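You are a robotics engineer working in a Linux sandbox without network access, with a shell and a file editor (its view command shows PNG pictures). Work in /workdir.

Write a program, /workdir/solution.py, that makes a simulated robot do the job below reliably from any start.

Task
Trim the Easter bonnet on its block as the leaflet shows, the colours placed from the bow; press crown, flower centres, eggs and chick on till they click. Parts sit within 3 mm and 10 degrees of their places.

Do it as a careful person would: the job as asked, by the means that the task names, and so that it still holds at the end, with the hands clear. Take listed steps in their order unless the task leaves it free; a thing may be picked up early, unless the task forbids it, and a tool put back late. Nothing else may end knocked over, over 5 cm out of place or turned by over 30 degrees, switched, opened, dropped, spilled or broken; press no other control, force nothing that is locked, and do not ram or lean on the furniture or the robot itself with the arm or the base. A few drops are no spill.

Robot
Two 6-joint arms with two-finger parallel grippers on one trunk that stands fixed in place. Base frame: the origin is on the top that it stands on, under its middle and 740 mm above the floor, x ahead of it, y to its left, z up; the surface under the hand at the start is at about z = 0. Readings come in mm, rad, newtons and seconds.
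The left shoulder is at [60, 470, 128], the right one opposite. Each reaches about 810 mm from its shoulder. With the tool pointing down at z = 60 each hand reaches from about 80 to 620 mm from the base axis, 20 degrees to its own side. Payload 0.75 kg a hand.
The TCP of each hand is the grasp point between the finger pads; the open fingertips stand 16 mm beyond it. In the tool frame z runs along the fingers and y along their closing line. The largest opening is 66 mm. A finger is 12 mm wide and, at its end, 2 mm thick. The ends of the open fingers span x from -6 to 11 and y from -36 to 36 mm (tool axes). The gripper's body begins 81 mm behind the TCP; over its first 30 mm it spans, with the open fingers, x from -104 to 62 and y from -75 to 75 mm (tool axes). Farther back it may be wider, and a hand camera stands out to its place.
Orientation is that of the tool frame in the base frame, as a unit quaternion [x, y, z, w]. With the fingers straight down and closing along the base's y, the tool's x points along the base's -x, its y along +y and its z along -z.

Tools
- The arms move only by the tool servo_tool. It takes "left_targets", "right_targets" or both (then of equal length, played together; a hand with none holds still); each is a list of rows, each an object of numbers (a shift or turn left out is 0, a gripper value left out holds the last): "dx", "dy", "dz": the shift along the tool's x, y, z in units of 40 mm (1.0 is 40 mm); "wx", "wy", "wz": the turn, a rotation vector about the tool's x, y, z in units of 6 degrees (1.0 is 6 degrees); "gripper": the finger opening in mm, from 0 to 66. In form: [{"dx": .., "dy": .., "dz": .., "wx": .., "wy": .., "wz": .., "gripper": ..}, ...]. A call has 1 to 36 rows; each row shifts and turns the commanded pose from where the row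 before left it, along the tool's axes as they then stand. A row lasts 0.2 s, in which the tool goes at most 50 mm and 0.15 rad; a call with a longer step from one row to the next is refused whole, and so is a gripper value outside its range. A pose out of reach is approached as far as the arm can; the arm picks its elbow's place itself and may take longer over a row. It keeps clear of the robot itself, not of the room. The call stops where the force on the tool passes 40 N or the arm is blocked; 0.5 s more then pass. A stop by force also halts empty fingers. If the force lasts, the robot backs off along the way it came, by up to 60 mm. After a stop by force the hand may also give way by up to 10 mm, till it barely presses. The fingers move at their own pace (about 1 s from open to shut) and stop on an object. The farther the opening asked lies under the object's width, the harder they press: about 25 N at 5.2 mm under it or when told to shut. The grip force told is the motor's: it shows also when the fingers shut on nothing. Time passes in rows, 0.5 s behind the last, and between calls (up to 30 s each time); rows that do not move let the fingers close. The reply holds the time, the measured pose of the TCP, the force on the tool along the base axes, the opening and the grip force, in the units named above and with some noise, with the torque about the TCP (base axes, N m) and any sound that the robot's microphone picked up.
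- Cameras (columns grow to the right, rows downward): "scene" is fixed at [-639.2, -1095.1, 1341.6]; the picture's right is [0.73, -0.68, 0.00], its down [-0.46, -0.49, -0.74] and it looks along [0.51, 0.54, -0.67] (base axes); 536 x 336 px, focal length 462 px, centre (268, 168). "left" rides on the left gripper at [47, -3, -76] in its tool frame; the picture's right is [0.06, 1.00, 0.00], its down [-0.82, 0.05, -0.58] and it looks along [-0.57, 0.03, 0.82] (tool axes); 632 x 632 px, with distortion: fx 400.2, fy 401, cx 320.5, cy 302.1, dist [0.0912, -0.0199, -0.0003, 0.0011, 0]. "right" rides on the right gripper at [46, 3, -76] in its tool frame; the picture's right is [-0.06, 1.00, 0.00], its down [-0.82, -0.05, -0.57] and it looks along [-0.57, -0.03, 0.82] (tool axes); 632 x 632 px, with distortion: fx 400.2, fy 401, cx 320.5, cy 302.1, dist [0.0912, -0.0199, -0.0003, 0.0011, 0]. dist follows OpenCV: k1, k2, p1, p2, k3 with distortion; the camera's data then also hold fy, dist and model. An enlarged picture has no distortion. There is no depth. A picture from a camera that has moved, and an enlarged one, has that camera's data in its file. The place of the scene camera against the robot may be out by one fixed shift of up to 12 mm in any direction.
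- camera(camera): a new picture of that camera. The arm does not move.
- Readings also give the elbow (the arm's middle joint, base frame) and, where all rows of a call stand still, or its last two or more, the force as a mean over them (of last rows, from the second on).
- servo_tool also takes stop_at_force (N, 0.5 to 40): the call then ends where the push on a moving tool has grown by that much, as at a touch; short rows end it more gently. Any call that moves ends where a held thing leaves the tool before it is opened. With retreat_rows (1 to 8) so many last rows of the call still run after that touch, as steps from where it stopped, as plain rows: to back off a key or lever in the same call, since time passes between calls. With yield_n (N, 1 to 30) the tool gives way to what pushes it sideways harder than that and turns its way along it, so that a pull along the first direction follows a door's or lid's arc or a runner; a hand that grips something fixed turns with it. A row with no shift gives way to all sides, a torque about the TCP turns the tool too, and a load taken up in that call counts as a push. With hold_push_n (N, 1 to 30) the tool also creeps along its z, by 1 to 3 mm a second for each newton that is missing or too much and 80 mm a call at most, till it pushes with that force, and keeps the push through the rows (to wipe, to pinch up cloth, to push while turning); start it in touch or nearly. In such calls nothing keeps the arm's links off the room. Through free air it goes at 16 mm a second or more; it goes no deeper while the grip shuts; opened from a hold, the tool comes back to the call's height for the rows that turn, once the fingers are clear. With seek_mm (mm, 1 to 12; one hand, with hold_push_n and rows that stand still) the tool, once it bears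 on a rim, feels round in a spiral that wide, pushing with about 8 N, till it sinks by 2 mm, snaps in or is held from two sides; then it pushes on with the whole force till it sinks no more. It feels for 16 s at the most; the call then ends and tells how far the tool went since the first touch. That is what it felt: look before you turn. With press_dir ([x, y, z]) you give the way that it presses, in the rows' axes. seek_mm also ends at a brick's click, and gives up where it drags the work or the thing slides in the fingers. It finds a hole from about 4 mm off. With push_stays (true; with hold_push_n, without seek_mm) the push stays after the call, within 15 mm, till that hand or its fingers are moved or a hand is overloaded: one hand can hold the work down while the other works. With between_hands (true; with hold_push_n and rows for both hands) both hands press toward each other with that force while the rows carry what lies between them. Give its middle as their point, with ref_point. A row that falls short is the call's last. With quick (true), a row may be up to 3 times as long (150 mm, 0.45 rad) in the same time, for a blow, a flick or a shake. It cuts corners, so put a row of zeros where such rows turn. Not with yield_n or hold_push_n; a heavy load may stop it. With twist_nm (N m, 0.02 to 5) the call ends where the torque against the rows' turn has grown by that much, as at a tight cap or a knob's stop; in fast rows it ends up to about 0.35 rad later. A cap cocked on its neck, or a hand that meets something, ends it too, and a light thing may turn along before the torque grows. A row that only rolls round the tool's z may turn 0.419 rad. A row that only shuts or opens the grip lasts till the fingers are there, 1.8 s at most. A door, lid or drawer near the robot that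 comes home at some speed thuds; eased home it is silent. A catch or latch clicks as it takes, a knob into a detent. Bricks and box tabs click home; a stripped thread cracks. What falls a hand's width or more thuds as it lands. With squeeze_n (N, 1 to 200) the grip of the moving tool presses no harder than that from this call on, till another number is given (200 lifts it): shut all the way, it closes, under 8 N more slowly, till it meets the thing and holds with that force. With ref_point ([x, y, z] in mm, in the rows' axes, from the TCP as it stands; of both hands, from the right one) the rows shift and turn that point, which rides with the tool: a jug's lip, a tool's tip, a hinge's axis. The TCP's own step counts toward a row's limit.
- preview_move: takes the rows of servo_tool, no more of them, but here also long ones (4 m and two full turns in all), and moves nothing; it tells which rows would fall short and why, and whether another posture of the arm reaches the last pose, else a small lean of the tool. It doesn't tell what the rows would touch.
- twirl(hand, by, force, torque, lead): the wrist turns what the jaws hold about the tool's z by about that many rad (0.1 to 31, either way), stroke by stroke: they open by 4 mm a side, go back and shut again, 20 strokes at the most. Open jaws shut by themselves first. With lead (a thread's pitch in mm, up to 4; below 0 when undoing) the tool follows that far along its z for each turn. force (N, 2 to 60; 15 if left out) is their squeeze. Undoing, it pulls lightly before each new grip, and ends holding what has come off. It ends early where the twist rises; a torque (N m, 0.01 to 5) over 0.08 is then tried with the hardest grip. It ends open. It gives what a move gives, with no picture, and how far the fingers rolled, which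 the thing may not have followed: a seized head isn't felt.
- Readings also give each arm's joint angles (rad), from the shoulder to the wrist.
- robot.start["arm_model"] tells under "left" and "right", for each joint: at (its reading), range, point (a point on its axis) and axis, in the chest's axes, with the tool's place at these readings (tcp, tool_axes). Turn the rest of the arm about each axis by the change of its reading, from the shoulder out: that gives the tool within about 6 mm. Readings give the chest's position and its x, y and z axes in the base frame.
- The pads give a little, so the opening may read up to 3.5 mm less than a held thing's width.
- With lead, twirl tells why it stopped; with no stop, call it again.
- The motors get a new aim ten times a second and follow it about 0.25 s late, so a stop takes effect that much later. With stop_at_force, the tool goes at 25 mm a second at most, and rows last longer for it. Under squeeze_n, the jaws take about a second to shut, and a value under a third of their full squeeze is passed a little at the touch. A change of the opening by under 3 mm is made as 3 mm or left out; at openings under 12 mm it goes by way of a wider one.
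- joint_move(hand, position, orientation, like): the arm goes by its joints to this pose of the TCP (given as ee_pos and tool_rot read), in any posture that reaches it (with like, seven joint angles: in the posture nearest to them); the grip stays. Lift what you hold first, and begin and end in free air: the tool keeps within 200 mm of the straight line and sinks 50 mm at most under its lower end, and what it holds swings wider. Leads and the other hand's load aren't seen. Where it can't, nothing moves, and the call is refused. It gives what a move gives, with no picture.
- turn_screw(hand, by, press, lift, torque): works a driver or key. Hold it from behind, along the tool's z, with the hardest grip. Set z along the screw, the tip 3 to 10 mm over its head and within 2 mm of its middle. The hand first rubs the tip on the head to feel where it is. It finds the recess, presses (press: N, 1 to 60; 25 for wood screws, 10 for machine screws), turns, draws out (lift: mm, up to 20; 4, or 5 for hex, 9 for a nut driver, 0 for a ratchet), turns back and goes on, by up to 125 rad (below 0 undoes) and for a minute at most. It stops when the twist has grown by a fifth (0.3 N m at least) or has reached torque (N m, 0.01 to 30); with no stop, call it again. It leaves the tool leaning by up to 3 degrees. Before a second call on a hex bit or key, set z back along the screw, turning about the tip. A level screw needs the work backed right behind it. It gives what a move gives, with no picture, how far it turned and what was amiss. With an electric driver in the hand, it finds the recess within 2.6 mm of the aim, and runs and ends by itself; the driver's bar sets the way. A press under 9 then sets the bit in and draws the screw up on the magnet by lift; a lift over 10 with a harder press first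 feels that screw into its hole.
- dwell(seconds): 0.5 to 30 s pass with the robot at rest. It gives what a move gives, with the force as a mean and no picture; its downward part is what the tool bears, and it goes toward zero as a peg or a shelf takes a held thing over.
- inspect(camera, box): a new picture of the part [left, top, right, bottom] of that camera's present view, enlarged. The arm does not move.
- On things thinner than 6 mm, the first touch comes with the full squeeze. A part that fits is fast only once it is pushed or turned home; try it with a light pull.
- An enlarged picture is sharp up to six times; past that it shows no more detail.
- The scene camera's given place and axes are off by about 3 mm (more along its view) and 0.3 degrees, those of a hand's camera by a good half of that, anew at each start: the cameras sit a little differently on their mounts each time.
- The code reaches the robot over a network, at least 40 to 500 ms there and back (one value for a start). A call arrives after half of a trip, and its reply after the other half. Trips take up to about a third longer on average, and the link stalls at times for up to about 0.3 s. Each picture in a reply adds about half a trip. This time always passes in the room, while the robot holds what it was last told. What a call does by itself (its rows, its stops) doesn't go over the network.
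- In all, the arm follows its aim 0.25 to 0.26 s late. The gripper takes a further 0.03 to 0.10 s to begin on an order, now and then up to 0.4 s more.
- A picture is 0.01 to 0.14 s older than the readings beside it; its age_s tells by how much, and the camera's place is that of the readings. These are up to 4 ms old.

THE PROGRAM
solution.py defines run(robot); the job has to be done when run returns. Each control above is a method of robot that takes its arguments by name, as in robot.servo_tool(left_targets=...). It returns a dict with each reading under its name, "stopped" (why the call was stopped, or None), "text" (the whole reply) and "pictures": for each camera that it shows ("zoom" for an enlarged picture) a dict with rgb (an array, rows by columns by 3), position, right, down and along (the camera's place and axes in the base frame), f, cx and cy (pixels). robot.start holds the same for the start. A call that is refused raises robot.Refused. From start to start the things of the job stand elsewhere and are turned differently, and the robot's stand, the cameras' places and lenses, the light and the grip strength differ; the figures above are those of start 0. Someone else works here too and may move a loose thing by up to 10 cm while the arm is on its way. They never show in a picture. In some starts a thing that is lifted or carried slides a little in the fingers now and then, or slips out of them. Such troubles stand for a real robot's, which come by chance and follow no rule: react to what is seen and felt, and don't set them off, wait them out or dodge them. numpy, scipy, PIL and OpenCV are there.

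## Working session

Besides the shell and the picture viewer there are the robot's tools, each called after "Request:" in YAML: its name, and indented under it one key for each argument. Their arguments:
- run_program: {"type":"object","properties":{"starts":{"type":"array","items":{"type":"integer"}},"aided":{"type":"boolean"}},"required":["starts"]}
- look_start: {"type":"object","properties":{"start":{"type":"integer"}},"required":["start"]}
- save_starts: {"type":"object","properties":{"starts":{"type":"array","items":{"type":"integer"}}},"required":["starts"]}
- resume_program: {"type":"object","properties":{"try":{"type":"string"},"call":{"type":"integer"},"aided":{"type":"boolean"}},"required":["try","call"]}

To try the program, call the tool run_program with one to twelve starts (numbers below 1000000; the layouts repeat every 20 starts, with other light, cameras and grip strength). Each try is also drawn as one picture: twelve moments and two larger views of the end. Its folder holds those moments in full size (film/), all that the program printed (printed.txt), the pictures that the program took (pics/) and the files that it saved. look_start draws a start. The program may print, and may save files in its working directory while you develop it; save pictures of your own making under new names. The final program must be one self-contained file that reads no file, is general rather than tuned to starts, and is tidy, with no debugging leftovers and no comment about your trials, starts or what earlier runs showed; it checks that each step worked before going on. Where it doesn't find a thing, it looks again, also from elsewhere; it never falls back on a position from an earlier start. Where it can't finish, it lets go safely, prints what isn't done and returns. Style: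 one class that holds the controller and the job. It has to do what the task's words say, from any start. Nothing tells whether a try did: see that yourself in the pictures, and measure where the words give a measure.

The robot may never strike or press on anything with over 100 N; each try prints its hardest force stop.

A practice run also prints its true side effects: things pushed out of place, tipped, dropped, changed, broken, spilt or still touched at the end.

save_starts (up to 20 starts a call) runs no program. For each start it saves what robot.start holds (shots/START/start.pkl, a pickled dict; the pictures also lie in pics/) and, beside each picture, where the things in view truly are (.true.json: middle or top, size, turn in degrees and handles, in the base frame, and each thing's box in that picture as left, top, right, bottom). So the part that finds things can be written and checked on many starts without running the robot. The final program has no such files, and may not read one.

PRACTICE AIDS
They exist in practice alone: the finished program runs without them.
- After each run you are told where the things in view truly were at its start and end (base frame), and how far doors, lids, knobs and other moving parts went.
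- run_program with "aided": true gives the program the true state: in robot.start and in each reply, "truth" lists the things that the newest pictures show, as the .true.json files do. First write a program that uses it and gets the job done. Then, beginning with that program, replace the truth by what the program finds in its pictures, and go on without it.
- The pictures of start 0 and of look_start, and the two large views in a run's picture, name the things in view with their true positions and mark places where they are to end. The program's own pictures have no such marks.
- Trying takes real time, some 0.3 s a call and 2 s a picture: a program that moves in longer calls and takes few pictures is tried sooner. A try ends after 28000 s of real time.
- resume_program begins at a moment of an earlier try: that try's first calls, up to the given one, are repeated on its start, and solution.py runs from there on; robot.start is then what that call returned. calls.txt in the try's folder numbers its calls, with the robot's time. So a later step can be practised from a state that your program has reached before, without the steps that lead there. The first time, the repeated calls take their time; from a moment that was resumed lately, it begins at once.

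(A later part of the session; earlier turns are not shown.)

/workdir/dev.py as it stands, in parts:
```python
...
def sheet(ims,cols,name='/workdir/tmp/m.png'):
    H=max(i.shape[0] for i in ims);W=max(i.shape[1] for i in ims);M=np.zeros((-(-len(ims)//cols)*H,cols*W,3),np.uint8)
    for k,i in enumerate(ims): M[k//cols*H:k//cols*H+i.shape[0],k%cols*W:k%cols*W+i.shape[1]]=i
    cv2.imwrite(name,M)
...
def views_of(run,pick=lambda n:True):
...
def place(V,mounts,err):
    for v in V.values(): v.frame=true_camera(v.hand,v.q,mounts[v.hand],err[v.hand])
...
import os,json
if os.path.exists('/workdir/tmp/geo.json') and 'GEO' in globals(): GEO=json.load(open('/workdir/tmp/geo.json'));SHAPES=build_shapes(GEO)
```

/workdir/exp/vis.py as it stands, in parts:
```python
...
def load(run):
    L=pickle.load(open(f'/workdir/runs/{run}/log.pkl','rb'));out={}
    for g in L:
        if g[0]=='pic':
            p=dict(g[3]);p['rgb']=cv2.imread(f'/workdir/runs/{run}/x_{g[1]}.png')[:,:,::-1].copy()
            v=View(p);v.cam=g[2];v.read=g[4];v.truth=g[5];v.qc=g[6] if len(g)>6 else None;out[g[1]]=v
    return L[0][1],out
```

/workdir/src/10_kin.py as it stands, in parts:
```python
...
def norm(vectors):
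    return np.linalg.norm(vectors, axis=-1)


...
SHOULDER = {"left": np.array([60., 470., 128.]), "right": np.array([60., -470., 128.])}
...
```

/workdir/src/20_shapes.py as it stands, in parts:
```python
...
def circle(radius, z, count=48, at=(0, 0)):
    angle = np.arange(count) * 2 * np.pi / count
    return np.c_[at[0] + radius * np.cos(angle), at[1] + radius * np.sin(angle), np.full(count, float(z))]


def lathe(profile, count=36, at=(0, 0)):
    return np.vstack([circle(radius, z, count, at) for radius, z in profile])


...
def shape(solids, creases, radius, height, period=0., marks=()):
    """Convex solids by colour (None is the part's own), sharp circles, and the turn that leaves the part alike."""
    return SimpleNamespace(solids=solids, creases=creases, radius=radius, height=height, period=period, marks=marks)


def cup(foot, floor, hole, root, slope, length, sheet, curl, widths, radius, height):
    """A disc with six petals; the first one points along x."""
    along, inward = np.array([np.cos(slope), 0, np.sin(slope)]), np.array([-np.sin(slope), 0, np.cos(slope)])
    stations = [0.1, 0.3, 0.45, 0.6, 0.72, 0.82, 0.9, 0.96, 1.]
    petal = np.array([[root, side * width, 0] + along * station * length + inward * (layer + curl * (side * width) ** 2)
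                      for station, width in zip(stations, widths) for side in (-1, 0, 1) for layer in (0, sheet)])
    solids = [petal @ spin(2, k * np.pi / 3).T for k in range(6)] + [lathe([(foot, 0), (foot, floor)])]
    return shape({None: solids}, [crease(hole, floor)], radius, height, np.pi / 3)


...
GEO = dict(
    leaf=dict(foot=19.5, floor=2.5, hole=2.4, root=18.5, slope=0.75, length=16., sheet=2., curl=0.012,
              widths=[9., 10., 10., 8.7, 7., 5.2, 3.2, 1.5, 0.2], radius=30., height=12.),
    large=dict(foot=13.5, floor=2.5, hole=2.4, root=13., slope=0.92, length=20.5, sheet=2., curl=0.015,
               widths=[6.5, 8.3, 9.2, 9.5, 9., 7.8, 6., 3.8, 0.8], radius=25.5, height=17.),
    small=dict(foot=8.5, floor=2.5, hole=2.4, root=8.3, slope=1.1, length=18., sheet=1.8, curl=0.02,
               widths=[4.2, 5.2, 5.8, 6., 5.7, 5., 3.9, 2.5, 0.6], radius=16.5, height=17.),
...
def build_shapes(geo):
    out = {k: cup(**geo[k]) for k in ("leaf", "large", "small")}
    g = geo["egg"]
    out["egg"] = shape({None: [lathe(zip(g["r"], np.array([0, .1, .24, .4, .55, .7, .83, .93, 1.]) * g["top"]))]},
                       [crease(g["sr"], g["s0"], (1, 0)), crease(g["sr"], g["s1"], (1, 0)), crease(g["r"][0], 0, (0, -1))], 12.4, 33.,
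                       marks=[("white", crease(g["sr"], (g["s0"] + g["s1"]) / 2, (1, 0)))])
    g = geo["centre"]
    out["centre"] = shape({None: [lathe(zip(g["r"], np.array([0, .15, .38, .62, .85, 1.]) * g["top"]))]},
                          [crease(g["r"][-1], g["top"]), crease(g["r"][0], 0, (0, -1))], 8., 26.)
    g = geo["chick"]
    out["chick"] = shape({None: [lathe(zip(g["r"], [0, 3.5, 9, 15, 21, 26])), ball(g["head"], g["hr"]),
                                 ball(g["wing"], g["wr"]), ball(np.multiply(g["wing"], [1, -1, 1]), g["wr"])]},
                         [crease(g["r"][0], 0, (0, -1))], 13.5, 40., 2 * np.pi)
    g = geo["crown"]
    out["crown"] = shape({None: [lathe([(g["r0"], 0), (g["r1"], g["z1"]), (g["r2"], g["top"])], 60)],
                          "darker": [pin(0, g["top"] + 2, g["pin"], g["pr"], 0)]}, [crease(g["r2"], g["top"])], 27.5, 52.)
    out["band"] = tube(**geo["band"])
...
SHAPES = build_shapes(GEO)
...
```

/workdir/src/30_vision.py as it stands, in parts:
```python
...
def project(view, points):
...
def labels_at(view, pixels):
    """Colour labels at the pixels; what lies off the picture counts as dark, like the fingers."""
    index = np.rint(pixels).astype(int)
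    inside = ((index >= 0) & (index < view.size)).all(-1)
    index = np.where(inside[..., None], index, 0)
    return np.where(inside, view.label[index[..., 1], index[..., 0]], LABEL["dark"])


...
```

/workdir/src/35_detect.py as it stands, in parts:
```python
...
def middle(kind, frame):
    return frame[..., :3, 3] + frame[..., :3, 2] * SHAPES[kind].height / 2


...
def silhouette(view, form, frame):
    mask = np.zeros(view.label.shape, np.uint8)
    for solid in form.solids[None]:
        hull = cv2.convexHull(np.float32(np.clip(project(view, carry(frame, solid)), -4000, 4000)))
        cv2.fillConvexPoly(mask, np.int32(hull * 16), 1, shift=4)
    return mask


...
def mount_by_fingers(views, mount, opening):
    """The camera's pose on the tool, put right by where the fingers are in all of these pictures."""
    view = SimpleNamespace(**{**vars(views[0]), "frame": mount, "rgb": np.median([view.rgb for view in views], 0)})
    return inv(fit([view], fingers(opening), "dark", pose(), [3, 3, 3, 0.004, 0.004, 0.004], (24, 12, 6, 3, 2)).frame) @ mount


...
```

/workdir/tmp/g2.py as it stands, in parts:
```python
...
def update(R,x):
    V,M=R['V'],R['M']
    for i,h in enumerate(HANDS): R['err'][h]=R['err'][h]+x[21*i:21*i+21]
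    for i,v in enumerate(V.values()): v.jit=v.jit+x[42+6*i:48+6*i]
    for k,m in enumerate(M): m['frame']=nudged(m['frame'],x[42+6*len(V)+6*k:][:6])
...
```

View /workdir/tmp/m.png

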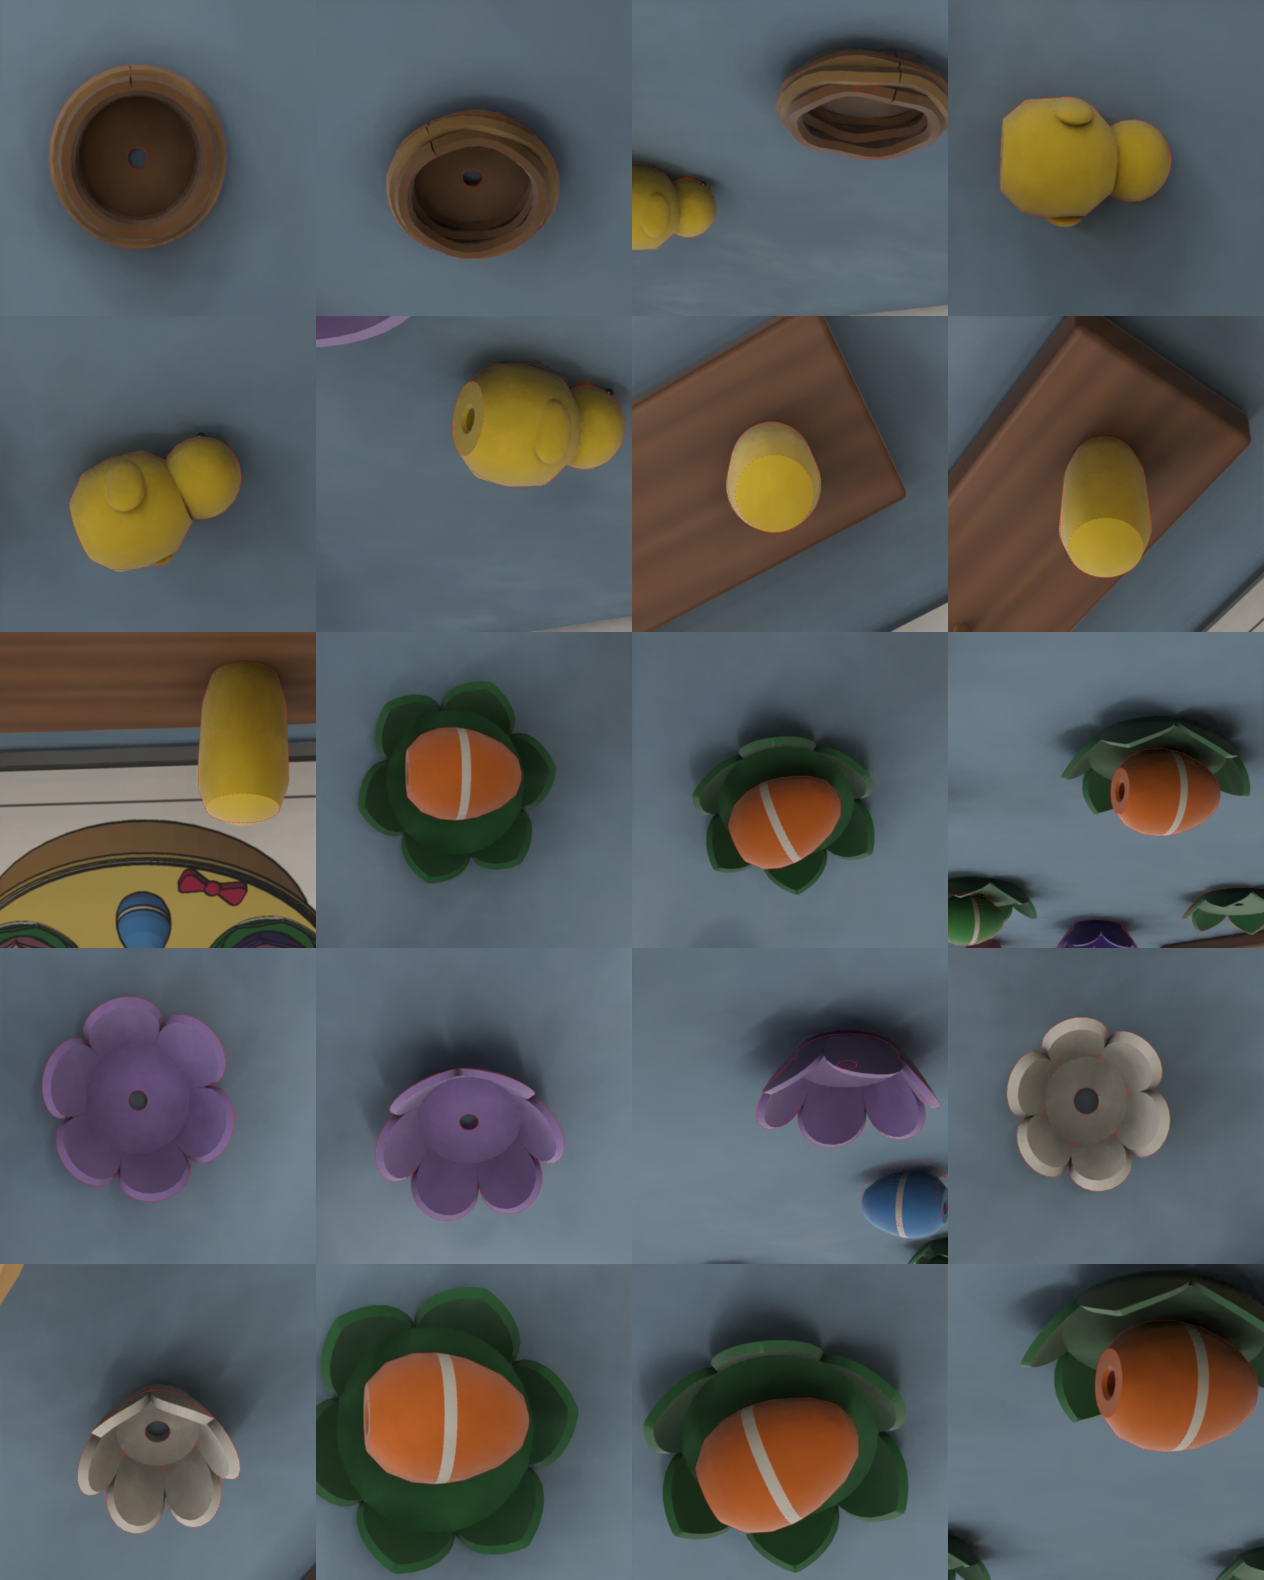

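```bash
cd /workdir && python - <<'E'
import json
p='src/20_shapes.py';s=open(p).read()
s=s.replace("def cup(foot, floor, hole,","def cup(foot, waist, rise, floor, hole,").replace("[lathe([(foot, 0), (foot, floor)])]","[lathe([(foot, 0), (waist, rise)])]")
s=s.replace("foot=19.5,","foot=19.5, waist=22., rise=4.5,").replace("foot=13.5,","foot=13.5, waist=17., rise=6.,").replace("foot=8.5,","foot=8.5, waist=11., rise=6.,")
s=s.replace('''(0, -1))], 8., 26.)''','''(0, -1))], 8., 24.)''').replace("12.4, 33.,","12.7, 34.,")
open(p,'w').write(s)
g=json.load(open('tmp/geo.json'))
for k,(a,b,c) in dict(leaf=(19.5,22.3,4.5),large=(13.5,17.,6.),small=(8.7,11.,6.)).items(): g[k].update(foot=a,waist=b,rise=c,floor=1.8,hole=2.65,sheet=0.3)
g['chick'].update(wing=[0,11.9,14.5],wr=[6.5,2.2,4.2]);g['chick']['head'][1]=0
json.dump(g,open('tmp/geo.json','w'))
p='src/35_detect.py';s=open(p).read()
s=s.replace("[3, 3, 3, 0.004, 0.004, 0.004]","[3, 3, 3, 0.001, 0.001, 0.001]")
open(p,'w').write(s)
E
cat > src/40_space.py <<'E'
# ---------------------------------------------------------------- room to move

CELL, CORNER, CELLS = 2.5, np.array([-300., -900.]), (420, 760)
GRID = CORNER + CELL * np.stack(np.meshgrid(*map(np.arange, CELLS), indexing="ij"), -1)
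TIERS = np.array([0, 4, 8, 11.5, 14, 18, 26, 35, 44, 56, 68, 82, 97, 125, 160, 200, 250, 300, 380, 900])
CLUTTER_HEIGHT, RACK_HEIGHT, BOARD_SLOPE = 68., 11., 3.5


def paint(heights, outline_points, height):
    """Raise the map to that height within the convex hull of the points."""
    hull = cv2.convexHull(np.float32((outline_points[:, 1::-1] - CORNER[::-1]) / CELL))
    mask = cv2.fillConvexPoly(np.zeros(CELLS, np.uint8), np.int32(hull * 16), 1, shift=4) > 0
    heights[mask] = np.maximum(heights[mask], height)


def chart_room(views, things):
    """Height map of all that isn't a part of the job, from where the pictures show bare table and where they don't."""
    ground = np.dstack([GRID, np.zeros(CELLS)])
    bare, brown, other, shaded = np.zeros((4, *CELLS))
    for view in views:
        sight = ground - view.frame[:3, 3]
        steep = (sight @ view.frame[:3, 2] > 0.6 * norm(sight)) & (view.frame[2, 3] > 0.35 * norm(sight))
        pixels, masked = project(view, ground), SimpleNamespace(size=view.size, label=view.label.copy())
        plain = labels_at(view, pixels)
        for thing in things:
            if (thing.frame[:3, 3] - view.frame[:3, 3]) @ view.frame[:3, 2] > 100:
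                masked.label[cv2.dilate(silhouette(view, SHAPES[thing.kind], thing.frame), np.ones((11, 11))) > 0] = LABEL["dark"]
        labels = labels_at(masked, pixels)
        bare += steep * (plain == LABEL["table"])
        brown += steep * (labels == LABEL["brown"])
        other += steep * ~np.isin(labels, [LABEL["table"], LABEL["dark"]])
        shaded += steep * (labels != plain)
    free = np.uint8((bare > 0.1 * other) | (shaded > 0) & (other == 0))
    free = cv2.morphologyEx(cv2.morphologyEx(free, cv2.MORPH_OPEN, np.ones((2, 2))), cv2.MORPH_CLOSE, np.ones((2, 2)))
    heights = np.where(free, 0, CLUTTER_HEIGHT)
    count, blobs = cv2.connectedComponents(cv2.morphologyEx(np.uint8(brown > 0.5 * other) & ~free, cv2.MORPH_OPEN, np.ones((3, 3))))
    for k in range(1, count):
        _, sides, _ = cv2.minAreaRect(np.float32(GRID[blobs == k]))
        if max(sides) > 120 and 20 < min(sides) < 60 and GRID[blobs == k][:, 0].mean() > 350:
            strip = np.zeros(CELLS)
            paint(strip, GRID[blobs == k], 1)
            heights[(cv2.dilate(strip, np.ones((7, 7))) > 0) & (heights > 0)] = RACK_HEIGHT
    low = cv2.morphologyEx(np.uint8(heights <= RACK_HEIGHT), cv2.MORPH_OPEN, np.ones((5, 5)))
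    count, blobs, stats, _ = cv2.connectedComponentsWithStats(low)
    table = blobs == 1 + stats[1:, 4].argmax()
    beyond = GRID[..., 0] - np.max(np.where(table, GRID[..., 0], -1e3), 0)
    heights = np.where((beyond > 0) & (GRID[..., 0] > 400), np.minimum(20 + BOARD_SLOPE * beyond, 900), heights)
    heights[GRID[..., 1] > GRID[table][:, 1].max()] = 900
    for centre, radius, height in (((0, 0), 52, 40), ((0, 0), 30, 900), (SHOULDER["left"], 100, 60), (SHOULDER["right"], 100, 60)):
        paint(heights, circle(radius, 0, at=centre), height)
    return heights
E
cat > tmp/t8.py <<'E'
exec(open('/workdir/dev.py').read())
ims=[]
for k in range(10):
    run=f'010_start{k}';st,V,mounts=views_of(run);err,T=pickle.load(open(f'tmp/c2_{run}.pkl','rb'));place(V,mounts,err)
    t=time.time();H=chart_room(list(V.values()),T);print(time.time()-t)
    im=cv2.applyColorMap(np.uint8(np.clip(np.sqrt(H)*12,0,255)),cv2.COLORMAP_JET)
    for th in T: cv2.circle(im,tuple(int(v) for v in ((middle(th.kind,th.frame)[:2]-CORNER)/CELL)[::-1]),int(SHAPES[th.kind].radius/CELL),(255,255,255),1)
    ims.append(cv2.resize(im[::-1,::-1][10:350],None,fx=.8,fy=.8,interpolation=cv2.INTER_AREA))
sheet(ims,2)
E
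python tmp/t8.py
```

```text
2.9393057823181152
3.0065813064575195
2.898808002471924
2.9425153732299805
2.828948974609375
2.982255220413208
2.718867301940918
2.728490114212036
2.9194326400756836
2.948305130004883
```

View /workdir/tmp/m.png

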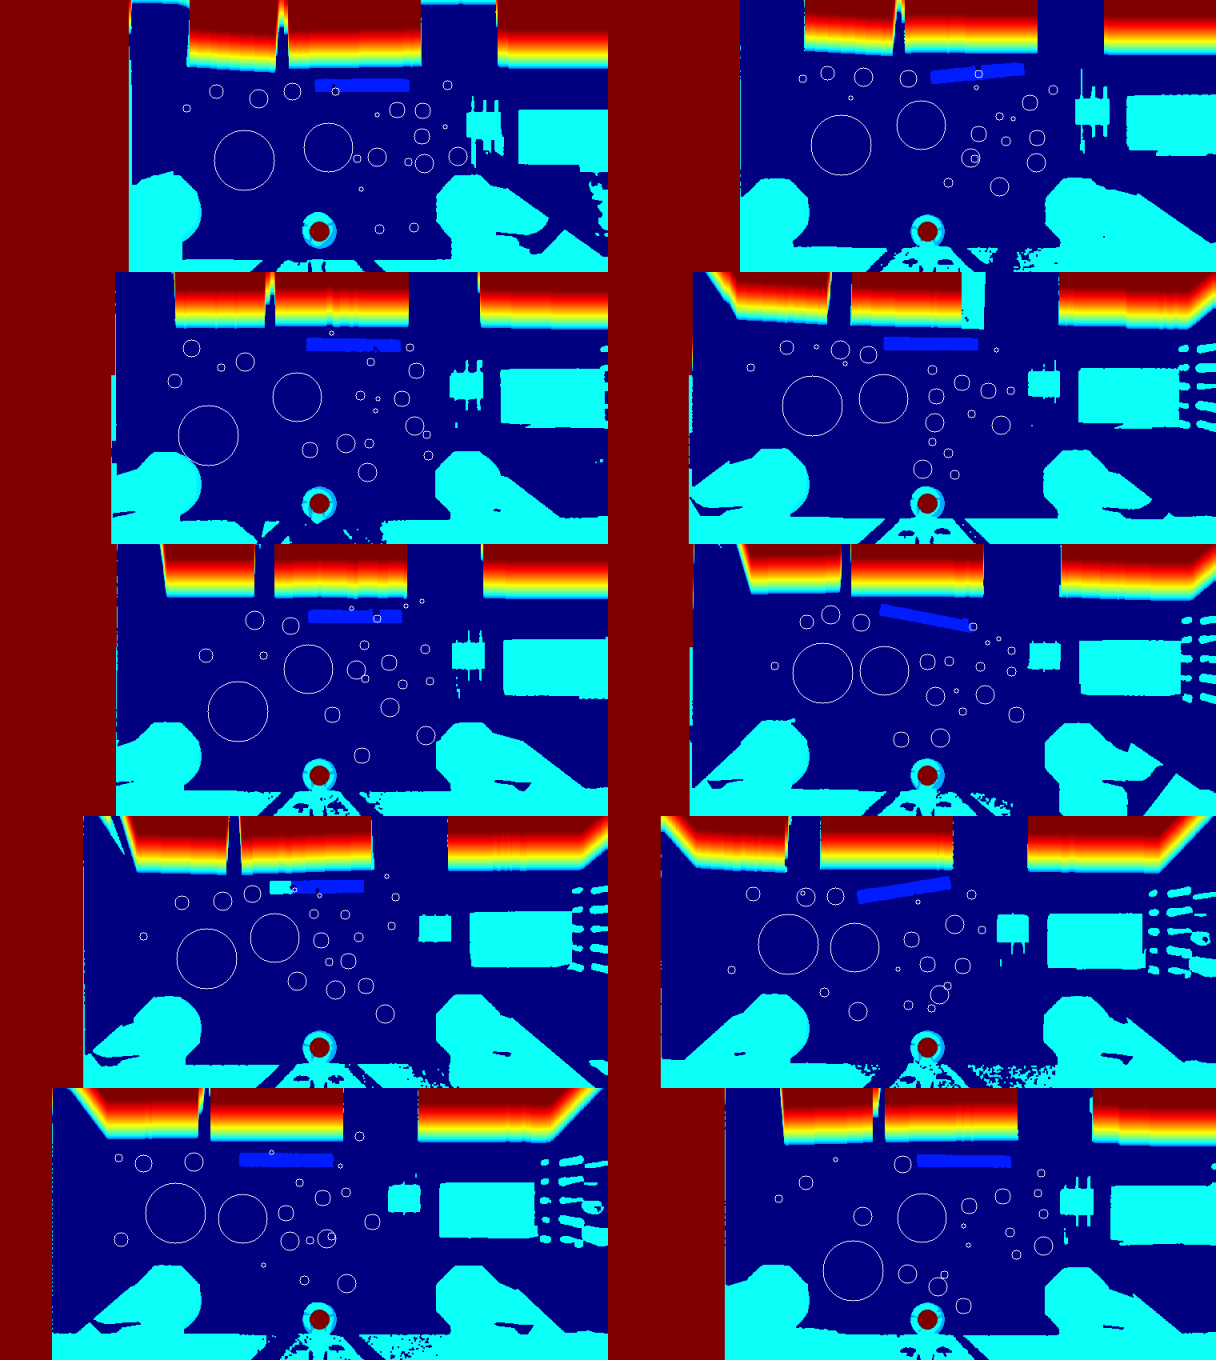

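```bash
cd /workdir && cat > tmp/t9.py <<'E'
exec(open('/workdir/dev.py').read())
ims=[]
for k in (2,4,8):
    run=f'010_start{k}';st,V,mounts=views_of(run);err,T=pickle.load(open(f'tmp/c2_{run}.pkl','rb'));place(V,mounts,err)
    by=[t for t in T if t.kind=='block'][0].frame[1,3]
    y,z=np.meshgrid(np.arange(by-200,by+60,2.),np.arange(20,200,2.));best=[]
    for x0 in np.arange(530,590,2.):
        for sl in np.arange(0,.6,.02):
            P=np.dstack([x0+sl*z,y,z]);L=[]
            for n in('l02','l04','l11','r01','r02','r11','l01'):
                v=V[n];u=np.float32(project(v,P));g=cv2.remap(v.rgb[...,2]/v.rgb[...,0],u[...,0],u[...,1],1);g[labels_at(v,u)==LABEL['dark']]=np.nan;L.append(g)
            L=np.array(L);ok=(~np.isnan(L)).sum(0)>=2;best.append((np.nanstd(L[:,ok],0).mean(),x0,sl))
    print(k,sorted(best)[:3])
    # slats
    for zz in(10,20,30,40,50,60):
        G=np.dstack([GRID,np.full(CELLS,zz)])[120:340,100:330];w=0;n=0
        for v in V.values():
            s=G-v.frame[:3,3];ok=(s@v.frame[:3,2]>.6*norm(s))&(v.frame[2,3]>.35*norm(s));l=labels_at(v,project(v,G));w=w+ok*(l==LABEL['wood']);n=n+ok*(l!=LABEL['dark'])
        ims.append(np.repeat(np.uint8(255*w/np.maximum(n,2))[::-1,::-1,None],3,2))
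sheet(ims,6)
E
python tmp/t9.py 2>&1 | grep -v Warn; python - <<'E'
import cv2
a=cv2.imread('/workdir/tmp/m.png');b=cv2.imread('/workdir/runs/010_start4/x_r00.png')[:330];c=cv2.imread('/workdir/runs/010_start4/x_r11.png')[:330]
import numpy as np
M=np.zeros((a.shape[0]+330,a.shape[1],3),np.uint8);M[:a.shape[0]]=a;M[a.shape[0]:,:632]=b;M[a.shape[0]:,632:1264]=c;cv2.imwrite('/workdir/tmp/m.png',M)
E
```

```text
2 [(np.float32(0.024552878), np.float64(540.0), np.float64(0.58)), (np.float32(0.026122155), np.float64(542.0), np.float64(0.58)), (np.float32(0.026452813), np.float64(542.0), np.float64(0.56))]
4 [(np.float32(0.021278279), np.float64(538.0), np.float64(0.58)), (np.float32(0.021954784), np.float64(540.0), np.float64(0.58)), (np.float32(0.02333115), np.float64(540.0), np.float64(0.56))]
8 [(np.float32(0.015551564), np.float64(542.0), np.float64(0.58)), (np.float32(0.01854429), np.float64(544.0), np.float64(0.56)), (np.float32(0.019425623), np.float64(544.0), np.float64(0.58))]
```

View /workdir/tmp/m.png

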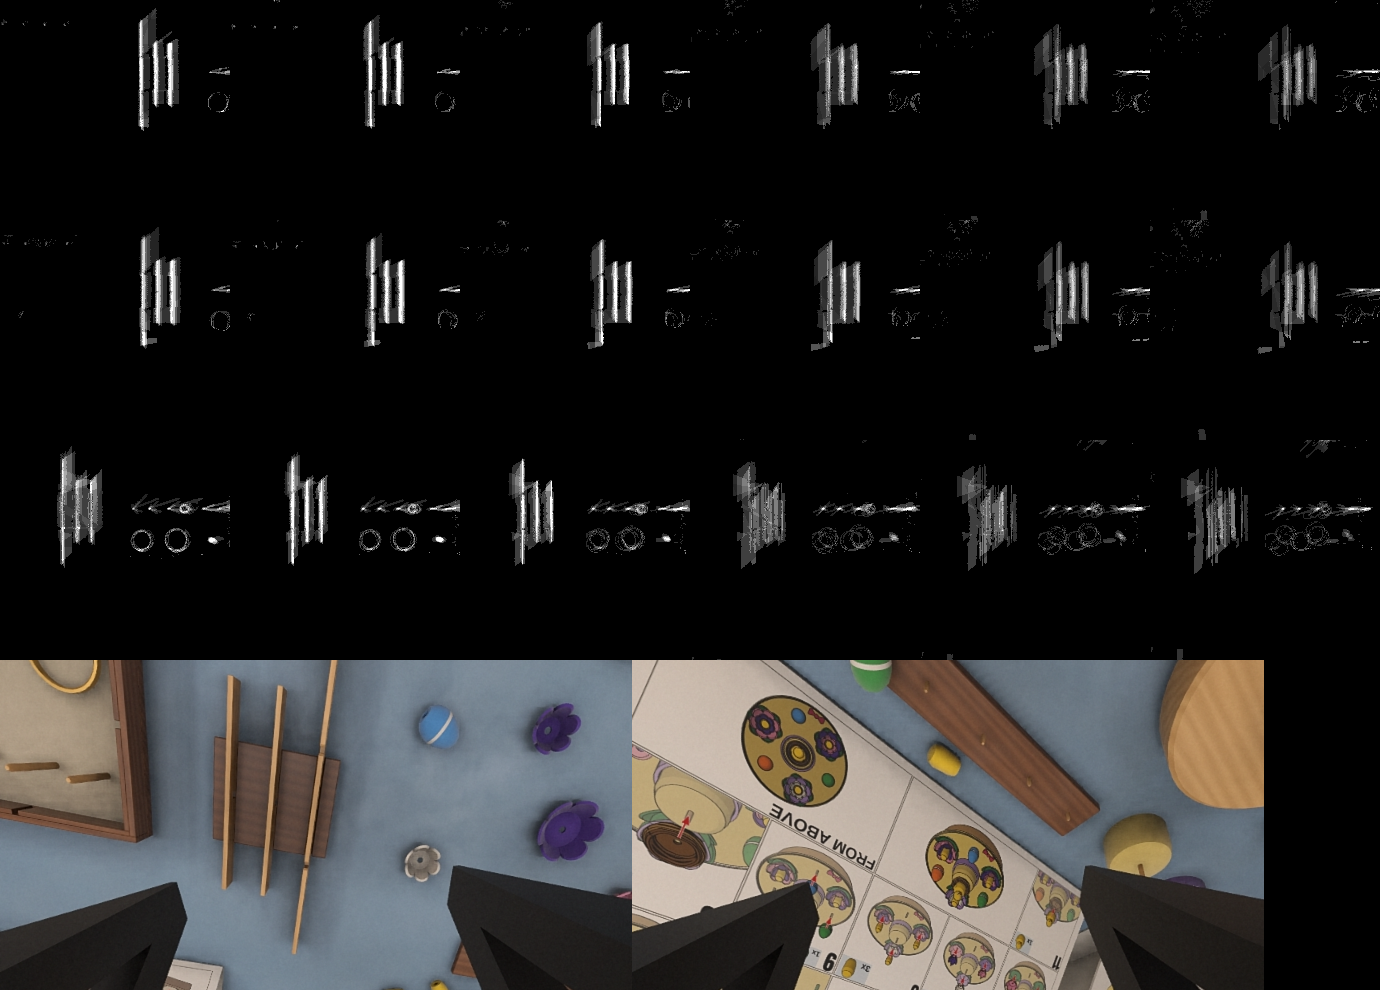

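```bash
cd /workdir && sed -i 's/np.arange(530,590,2.)/np.arange(524,560,1.)/; s/np.arange(0,.6,.02)/np.arange(.5,.8,.02)/' tmp/t9.py && python - <<'E'
s=open('/workdir/tmp/t9.py').read()
s=s[:s.index('    # slats')]+'''    H=chart_room(list(V.values()),T);j=int((by-80-CORNER[1])/CELL);print([(GRID[i,j,0],H[i,j]) for i in range(300,345) if H[i,j]!=H[i-1,j]][:4],[middle(t.kind,t.frame).round() for t in T if t.kind=='centre'])
'''
open('/workdir/tmp/t9.py','w').write(s)
E
python tmp/t9.py 2>&1 | grep -v Warn | sed 's/np.float[0-9]*//g'
```

```text
2 [((0.024137834), (538.0), (0.6000000000000001)), ((0.02422018), (539.0), (0.6000000000000001)), ((0.024552878), (540.0), (0.5800000000000001))]
[((477.5), (11.0)), ((517.5), (0.0)), ((555.0), (28.75)), ((557.5), (37.5))] [array([ 290., -173.,    7.]), array([ 328., -181.,    7.]), array([534., -36.,   8.])]
4 [((0.02055164), (539.0), (0.5800000000000001)), ((0.020567955), (537.0), (0.6000000000000001)), ((0.02080199), (536.0), (0.6000000000000001))]
[((477.5), (11.0)), ((517.5), (0.0)), ((557.5), (28.75)), ((560.0), (37.5))] [array([ 524., -100.,    8.]), array([ 532., -269.,    6.]), array([ 547., -319.,    5.])]
8 [((0.015024762), (540.0), (0.6000000000000001)), ((0.015551564), (542.0), (0.5800000000000001)), ((0.016174102), (539.0), (0.6000000000000001))]
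[((477.5), (11.0)), ((522.5), (0.0)), ((557.5), (28.75)), ((560.0), (37.5))] [array([171., 176.,   6.]), array([480., -63.,  10.]), array([524., 151.,   8.])]
```

```bash
cd /workdir && cat > tmp/t9.py <<'E'
exec(open('/workdir/dev.py').read())
ims=[]
for k in (1,2,4,6,8):
    run=f'010_start{k}';st,V,mounts=views_of(run);err,T=pickle.load(open(f'tmp/c2_{run}.pkl','rb'));place(V,mounts,err)
    by=[t for t in T if t.kind=='block'][0].frame[1,3]
    x,y=np.meshgrid(np.arange(560,450,-1.),np.arange(by+10,by-390,-1.),indexing='ij');row=[]
    for zz in(10,16,22):
        G=np.dstack([x,y,x*0+zz]);w=0;n=0
        for v in V.values():
            s=G-v.frame[:3,3];ok=(s@v.frame[:3,2]>.6*norm(s))&(v.frame[2,3]>.35*norm(s));u=project(v,G);l=labels_at(v,u);ok=(ok&(l!=LABEL['dark']))[...,None]
            w=w+ok*(cv2.remap(v.rgb,*np.float32(np.moveaxis(u,-1,0)),1)[...,::-1] if zz==10 else 255.*(l==LABEL['wood'])[...,None]*np.ones(3));n=n+ok
        ims.append(np.uint8(np.clip(w/np.maximum(n,1),0,255)))
sheet(ims,3)
E
python tmp/t9.py
```

```text
(no output)
```

View /workdir/tmp/m.png

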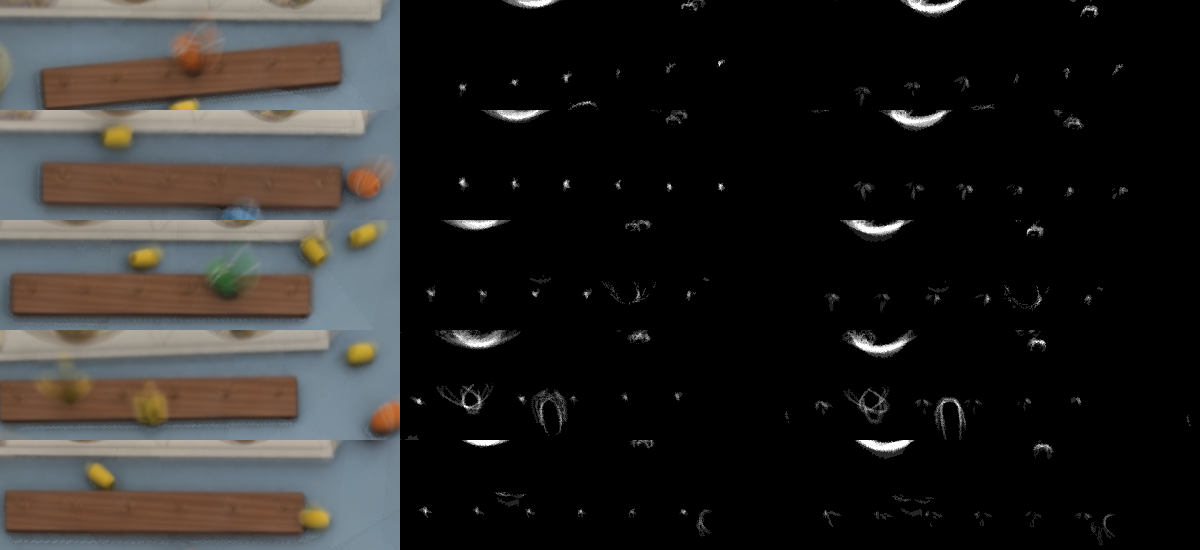

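```bash
cd /workdir; ls; ls src exp tmp runs | head -150; wc -l src/*.py dev.py; cat tmp/geo.json
```

```text
dev.py
exp
mont.py
pics
runs
shots
solution.py
src
start0
tmp
exp:
base.py
e1.py
e10.py
e2.py
e3.py
e4.py
e5.py
e6.py
e7.py
e8.py
e9.py
vis.py
x.py

runs:
002_start1
003_start1
004_start1
005_start1
006_start1
007_start1
007_start13
008_start1
008_start13
008_start15
008_start5
009_start10
009_start16
010_start0
010_start1
010_start2
010_start3
010_start4
010_start5
010_start6
010_start7
010_start8
010_start9
011_start7
011_start8
012_start7
013_start10

src:
10_kin.py
20_shapes.py
30_vision.py
35_detect.py
40_space.py

tmp:
a.py
a.txt
b.txt
best_009_start10.pkl
best_010_start0.pkl
best_010_start1.pkl
best_010_start2.pkl
best_010_start3.pkl
best_010_start4.pkl
best_010_start5.pkl
best_010_start6.pkl
best_010_start7.pkl
best_010_start8.pkl
best_010_start9.pkl
c2_009_start10.pkl
c2_010_start0.pkl
c2_010_start1.pkl
c2_010_start2.pkl
c2_010_start3.pkl
c2_010_start4.pkl
c2_010_start5.pkl
c2_010_start6.pkl
c2_010_start7.pkl
c2_010_start8.pkl
c2_010_start9.pkl
cal.pkl
cal.py
cal010_0.pkl
cal010_8.pkl
cal2.py
cal3.py
cal_009_start10.pkl
cal_010_start0.pkl
cal_010_start1.pkl
cal_010_start2.pkl
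cal_010_start3.pkl
cal_010_start4.pkl
cal_010_start5.pkl
cal_010_start6.pkl
cal_010_start7.pkl
cal_010_start8.pkl
cal_010_start9.pkl
col.py
fr.py
fr2.py
fr3.py
g1.py
g2.py
geo.json
k.py
m.png
m0.png
m1.png
m2.png
o.py
rd.py
t1.py
t2.py
t3.py
t4.py
t5.py
t6.py
t7.py
t8.py
t9.py
  115 src/10_kin.py
  112 src/20_shapes.py
  234 src/30_vision.py
  263 src/35_detect.py
   51 src/40_space.py
   58 dev.py
  833 total
{"leaf": {"foot": 19.5, "floor": 1.8, "hole": 2.65, "root": 18.87, "slope": 0.739, "length": 15.1, "sheet": 0.3, "curl": -0.0039, "widths": [11.37, 11.03, 10.26, 8.93, 7.37, 5.65, 3.89, 2.13, 0.6], "radius": 30.0, "height": 12.0, "waist": 22.3, "rise": 4.5}, "large": {"foot": 13.5, "floor": 1.8, "hole": 2.65, "root": 11.54, "slope": 0.8418, "length": 21.13, "sheet": 0.3, "curl": 0.0036, "widths": [8.52, 9.01, 8.91, 10.3, 9.59, 8.33, 6.57, 4.46, 1.67], "radius": 25.5, "height": 17.0, "waist": 17.0, "rise": 6.0}, "small": {"foot": 8.7, "floor": 1.8, "hole": 2.65, "root": 8.24, "slope": 1.0848, "length": 17.9, "sheet": 0.3, "curl": 0.0102, "widths": [5.29, 6.45, 5.82, 6.68, 6.21, 5.42, 4.34, 2.94, 1.13], "radius": 16.5, "height": 17.0, "waist": 11.0, "rise": 6.0}, "egg": {"r": [6.51, 10.03, 12.14, 12.7, 12.07, 10.4, 8.23, 5.46, 0.16], "top": 33.93, "s0": 13.51, "s1": 16.05, "sr": 12.48}, "centre": {"r": [6.04, 7.27, 7.79, 8.08, 7.91, 6.61], "top": 23.98}, "chick": {"r": [7.96, 11.25, 13.16, 13.88, 11.74, 6.98], "head": [1.93, 0, 31.07], "hr": 9.42, "wing": [0, 11.9, 14.5], "wr": [6.5, 2.2, 4.2]}, "crown": {"r0": 27.48, "r1": 27.47, "z1": 25.43, "r2": 25.36, "top": 33.14, "pin": 51.45, "pr": 1.98}, "band": {"outer": 31.07, "inner": 28.16, "height": 13.09}, "nest": {"r": [17.94, 21.81, 22.43, 19.24], "z": [2.47, 5.56, 7.96, 12.47], "inner": 16.79, "floor": 2.09, "hole":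 2.72}, "block": {"top": 39.53, "post": 21.11, "chamfer": 3.65}, "brim": {"sheet": 2.42, "orbit": 65.99, "stem": 24.96, "peg": 19.66, "pr": 2.0, "inner": 21.0, "outer": 23.5, "collar": 17.4, "bow": [83.21, 5.36, 10.58, 6.77]}}
```

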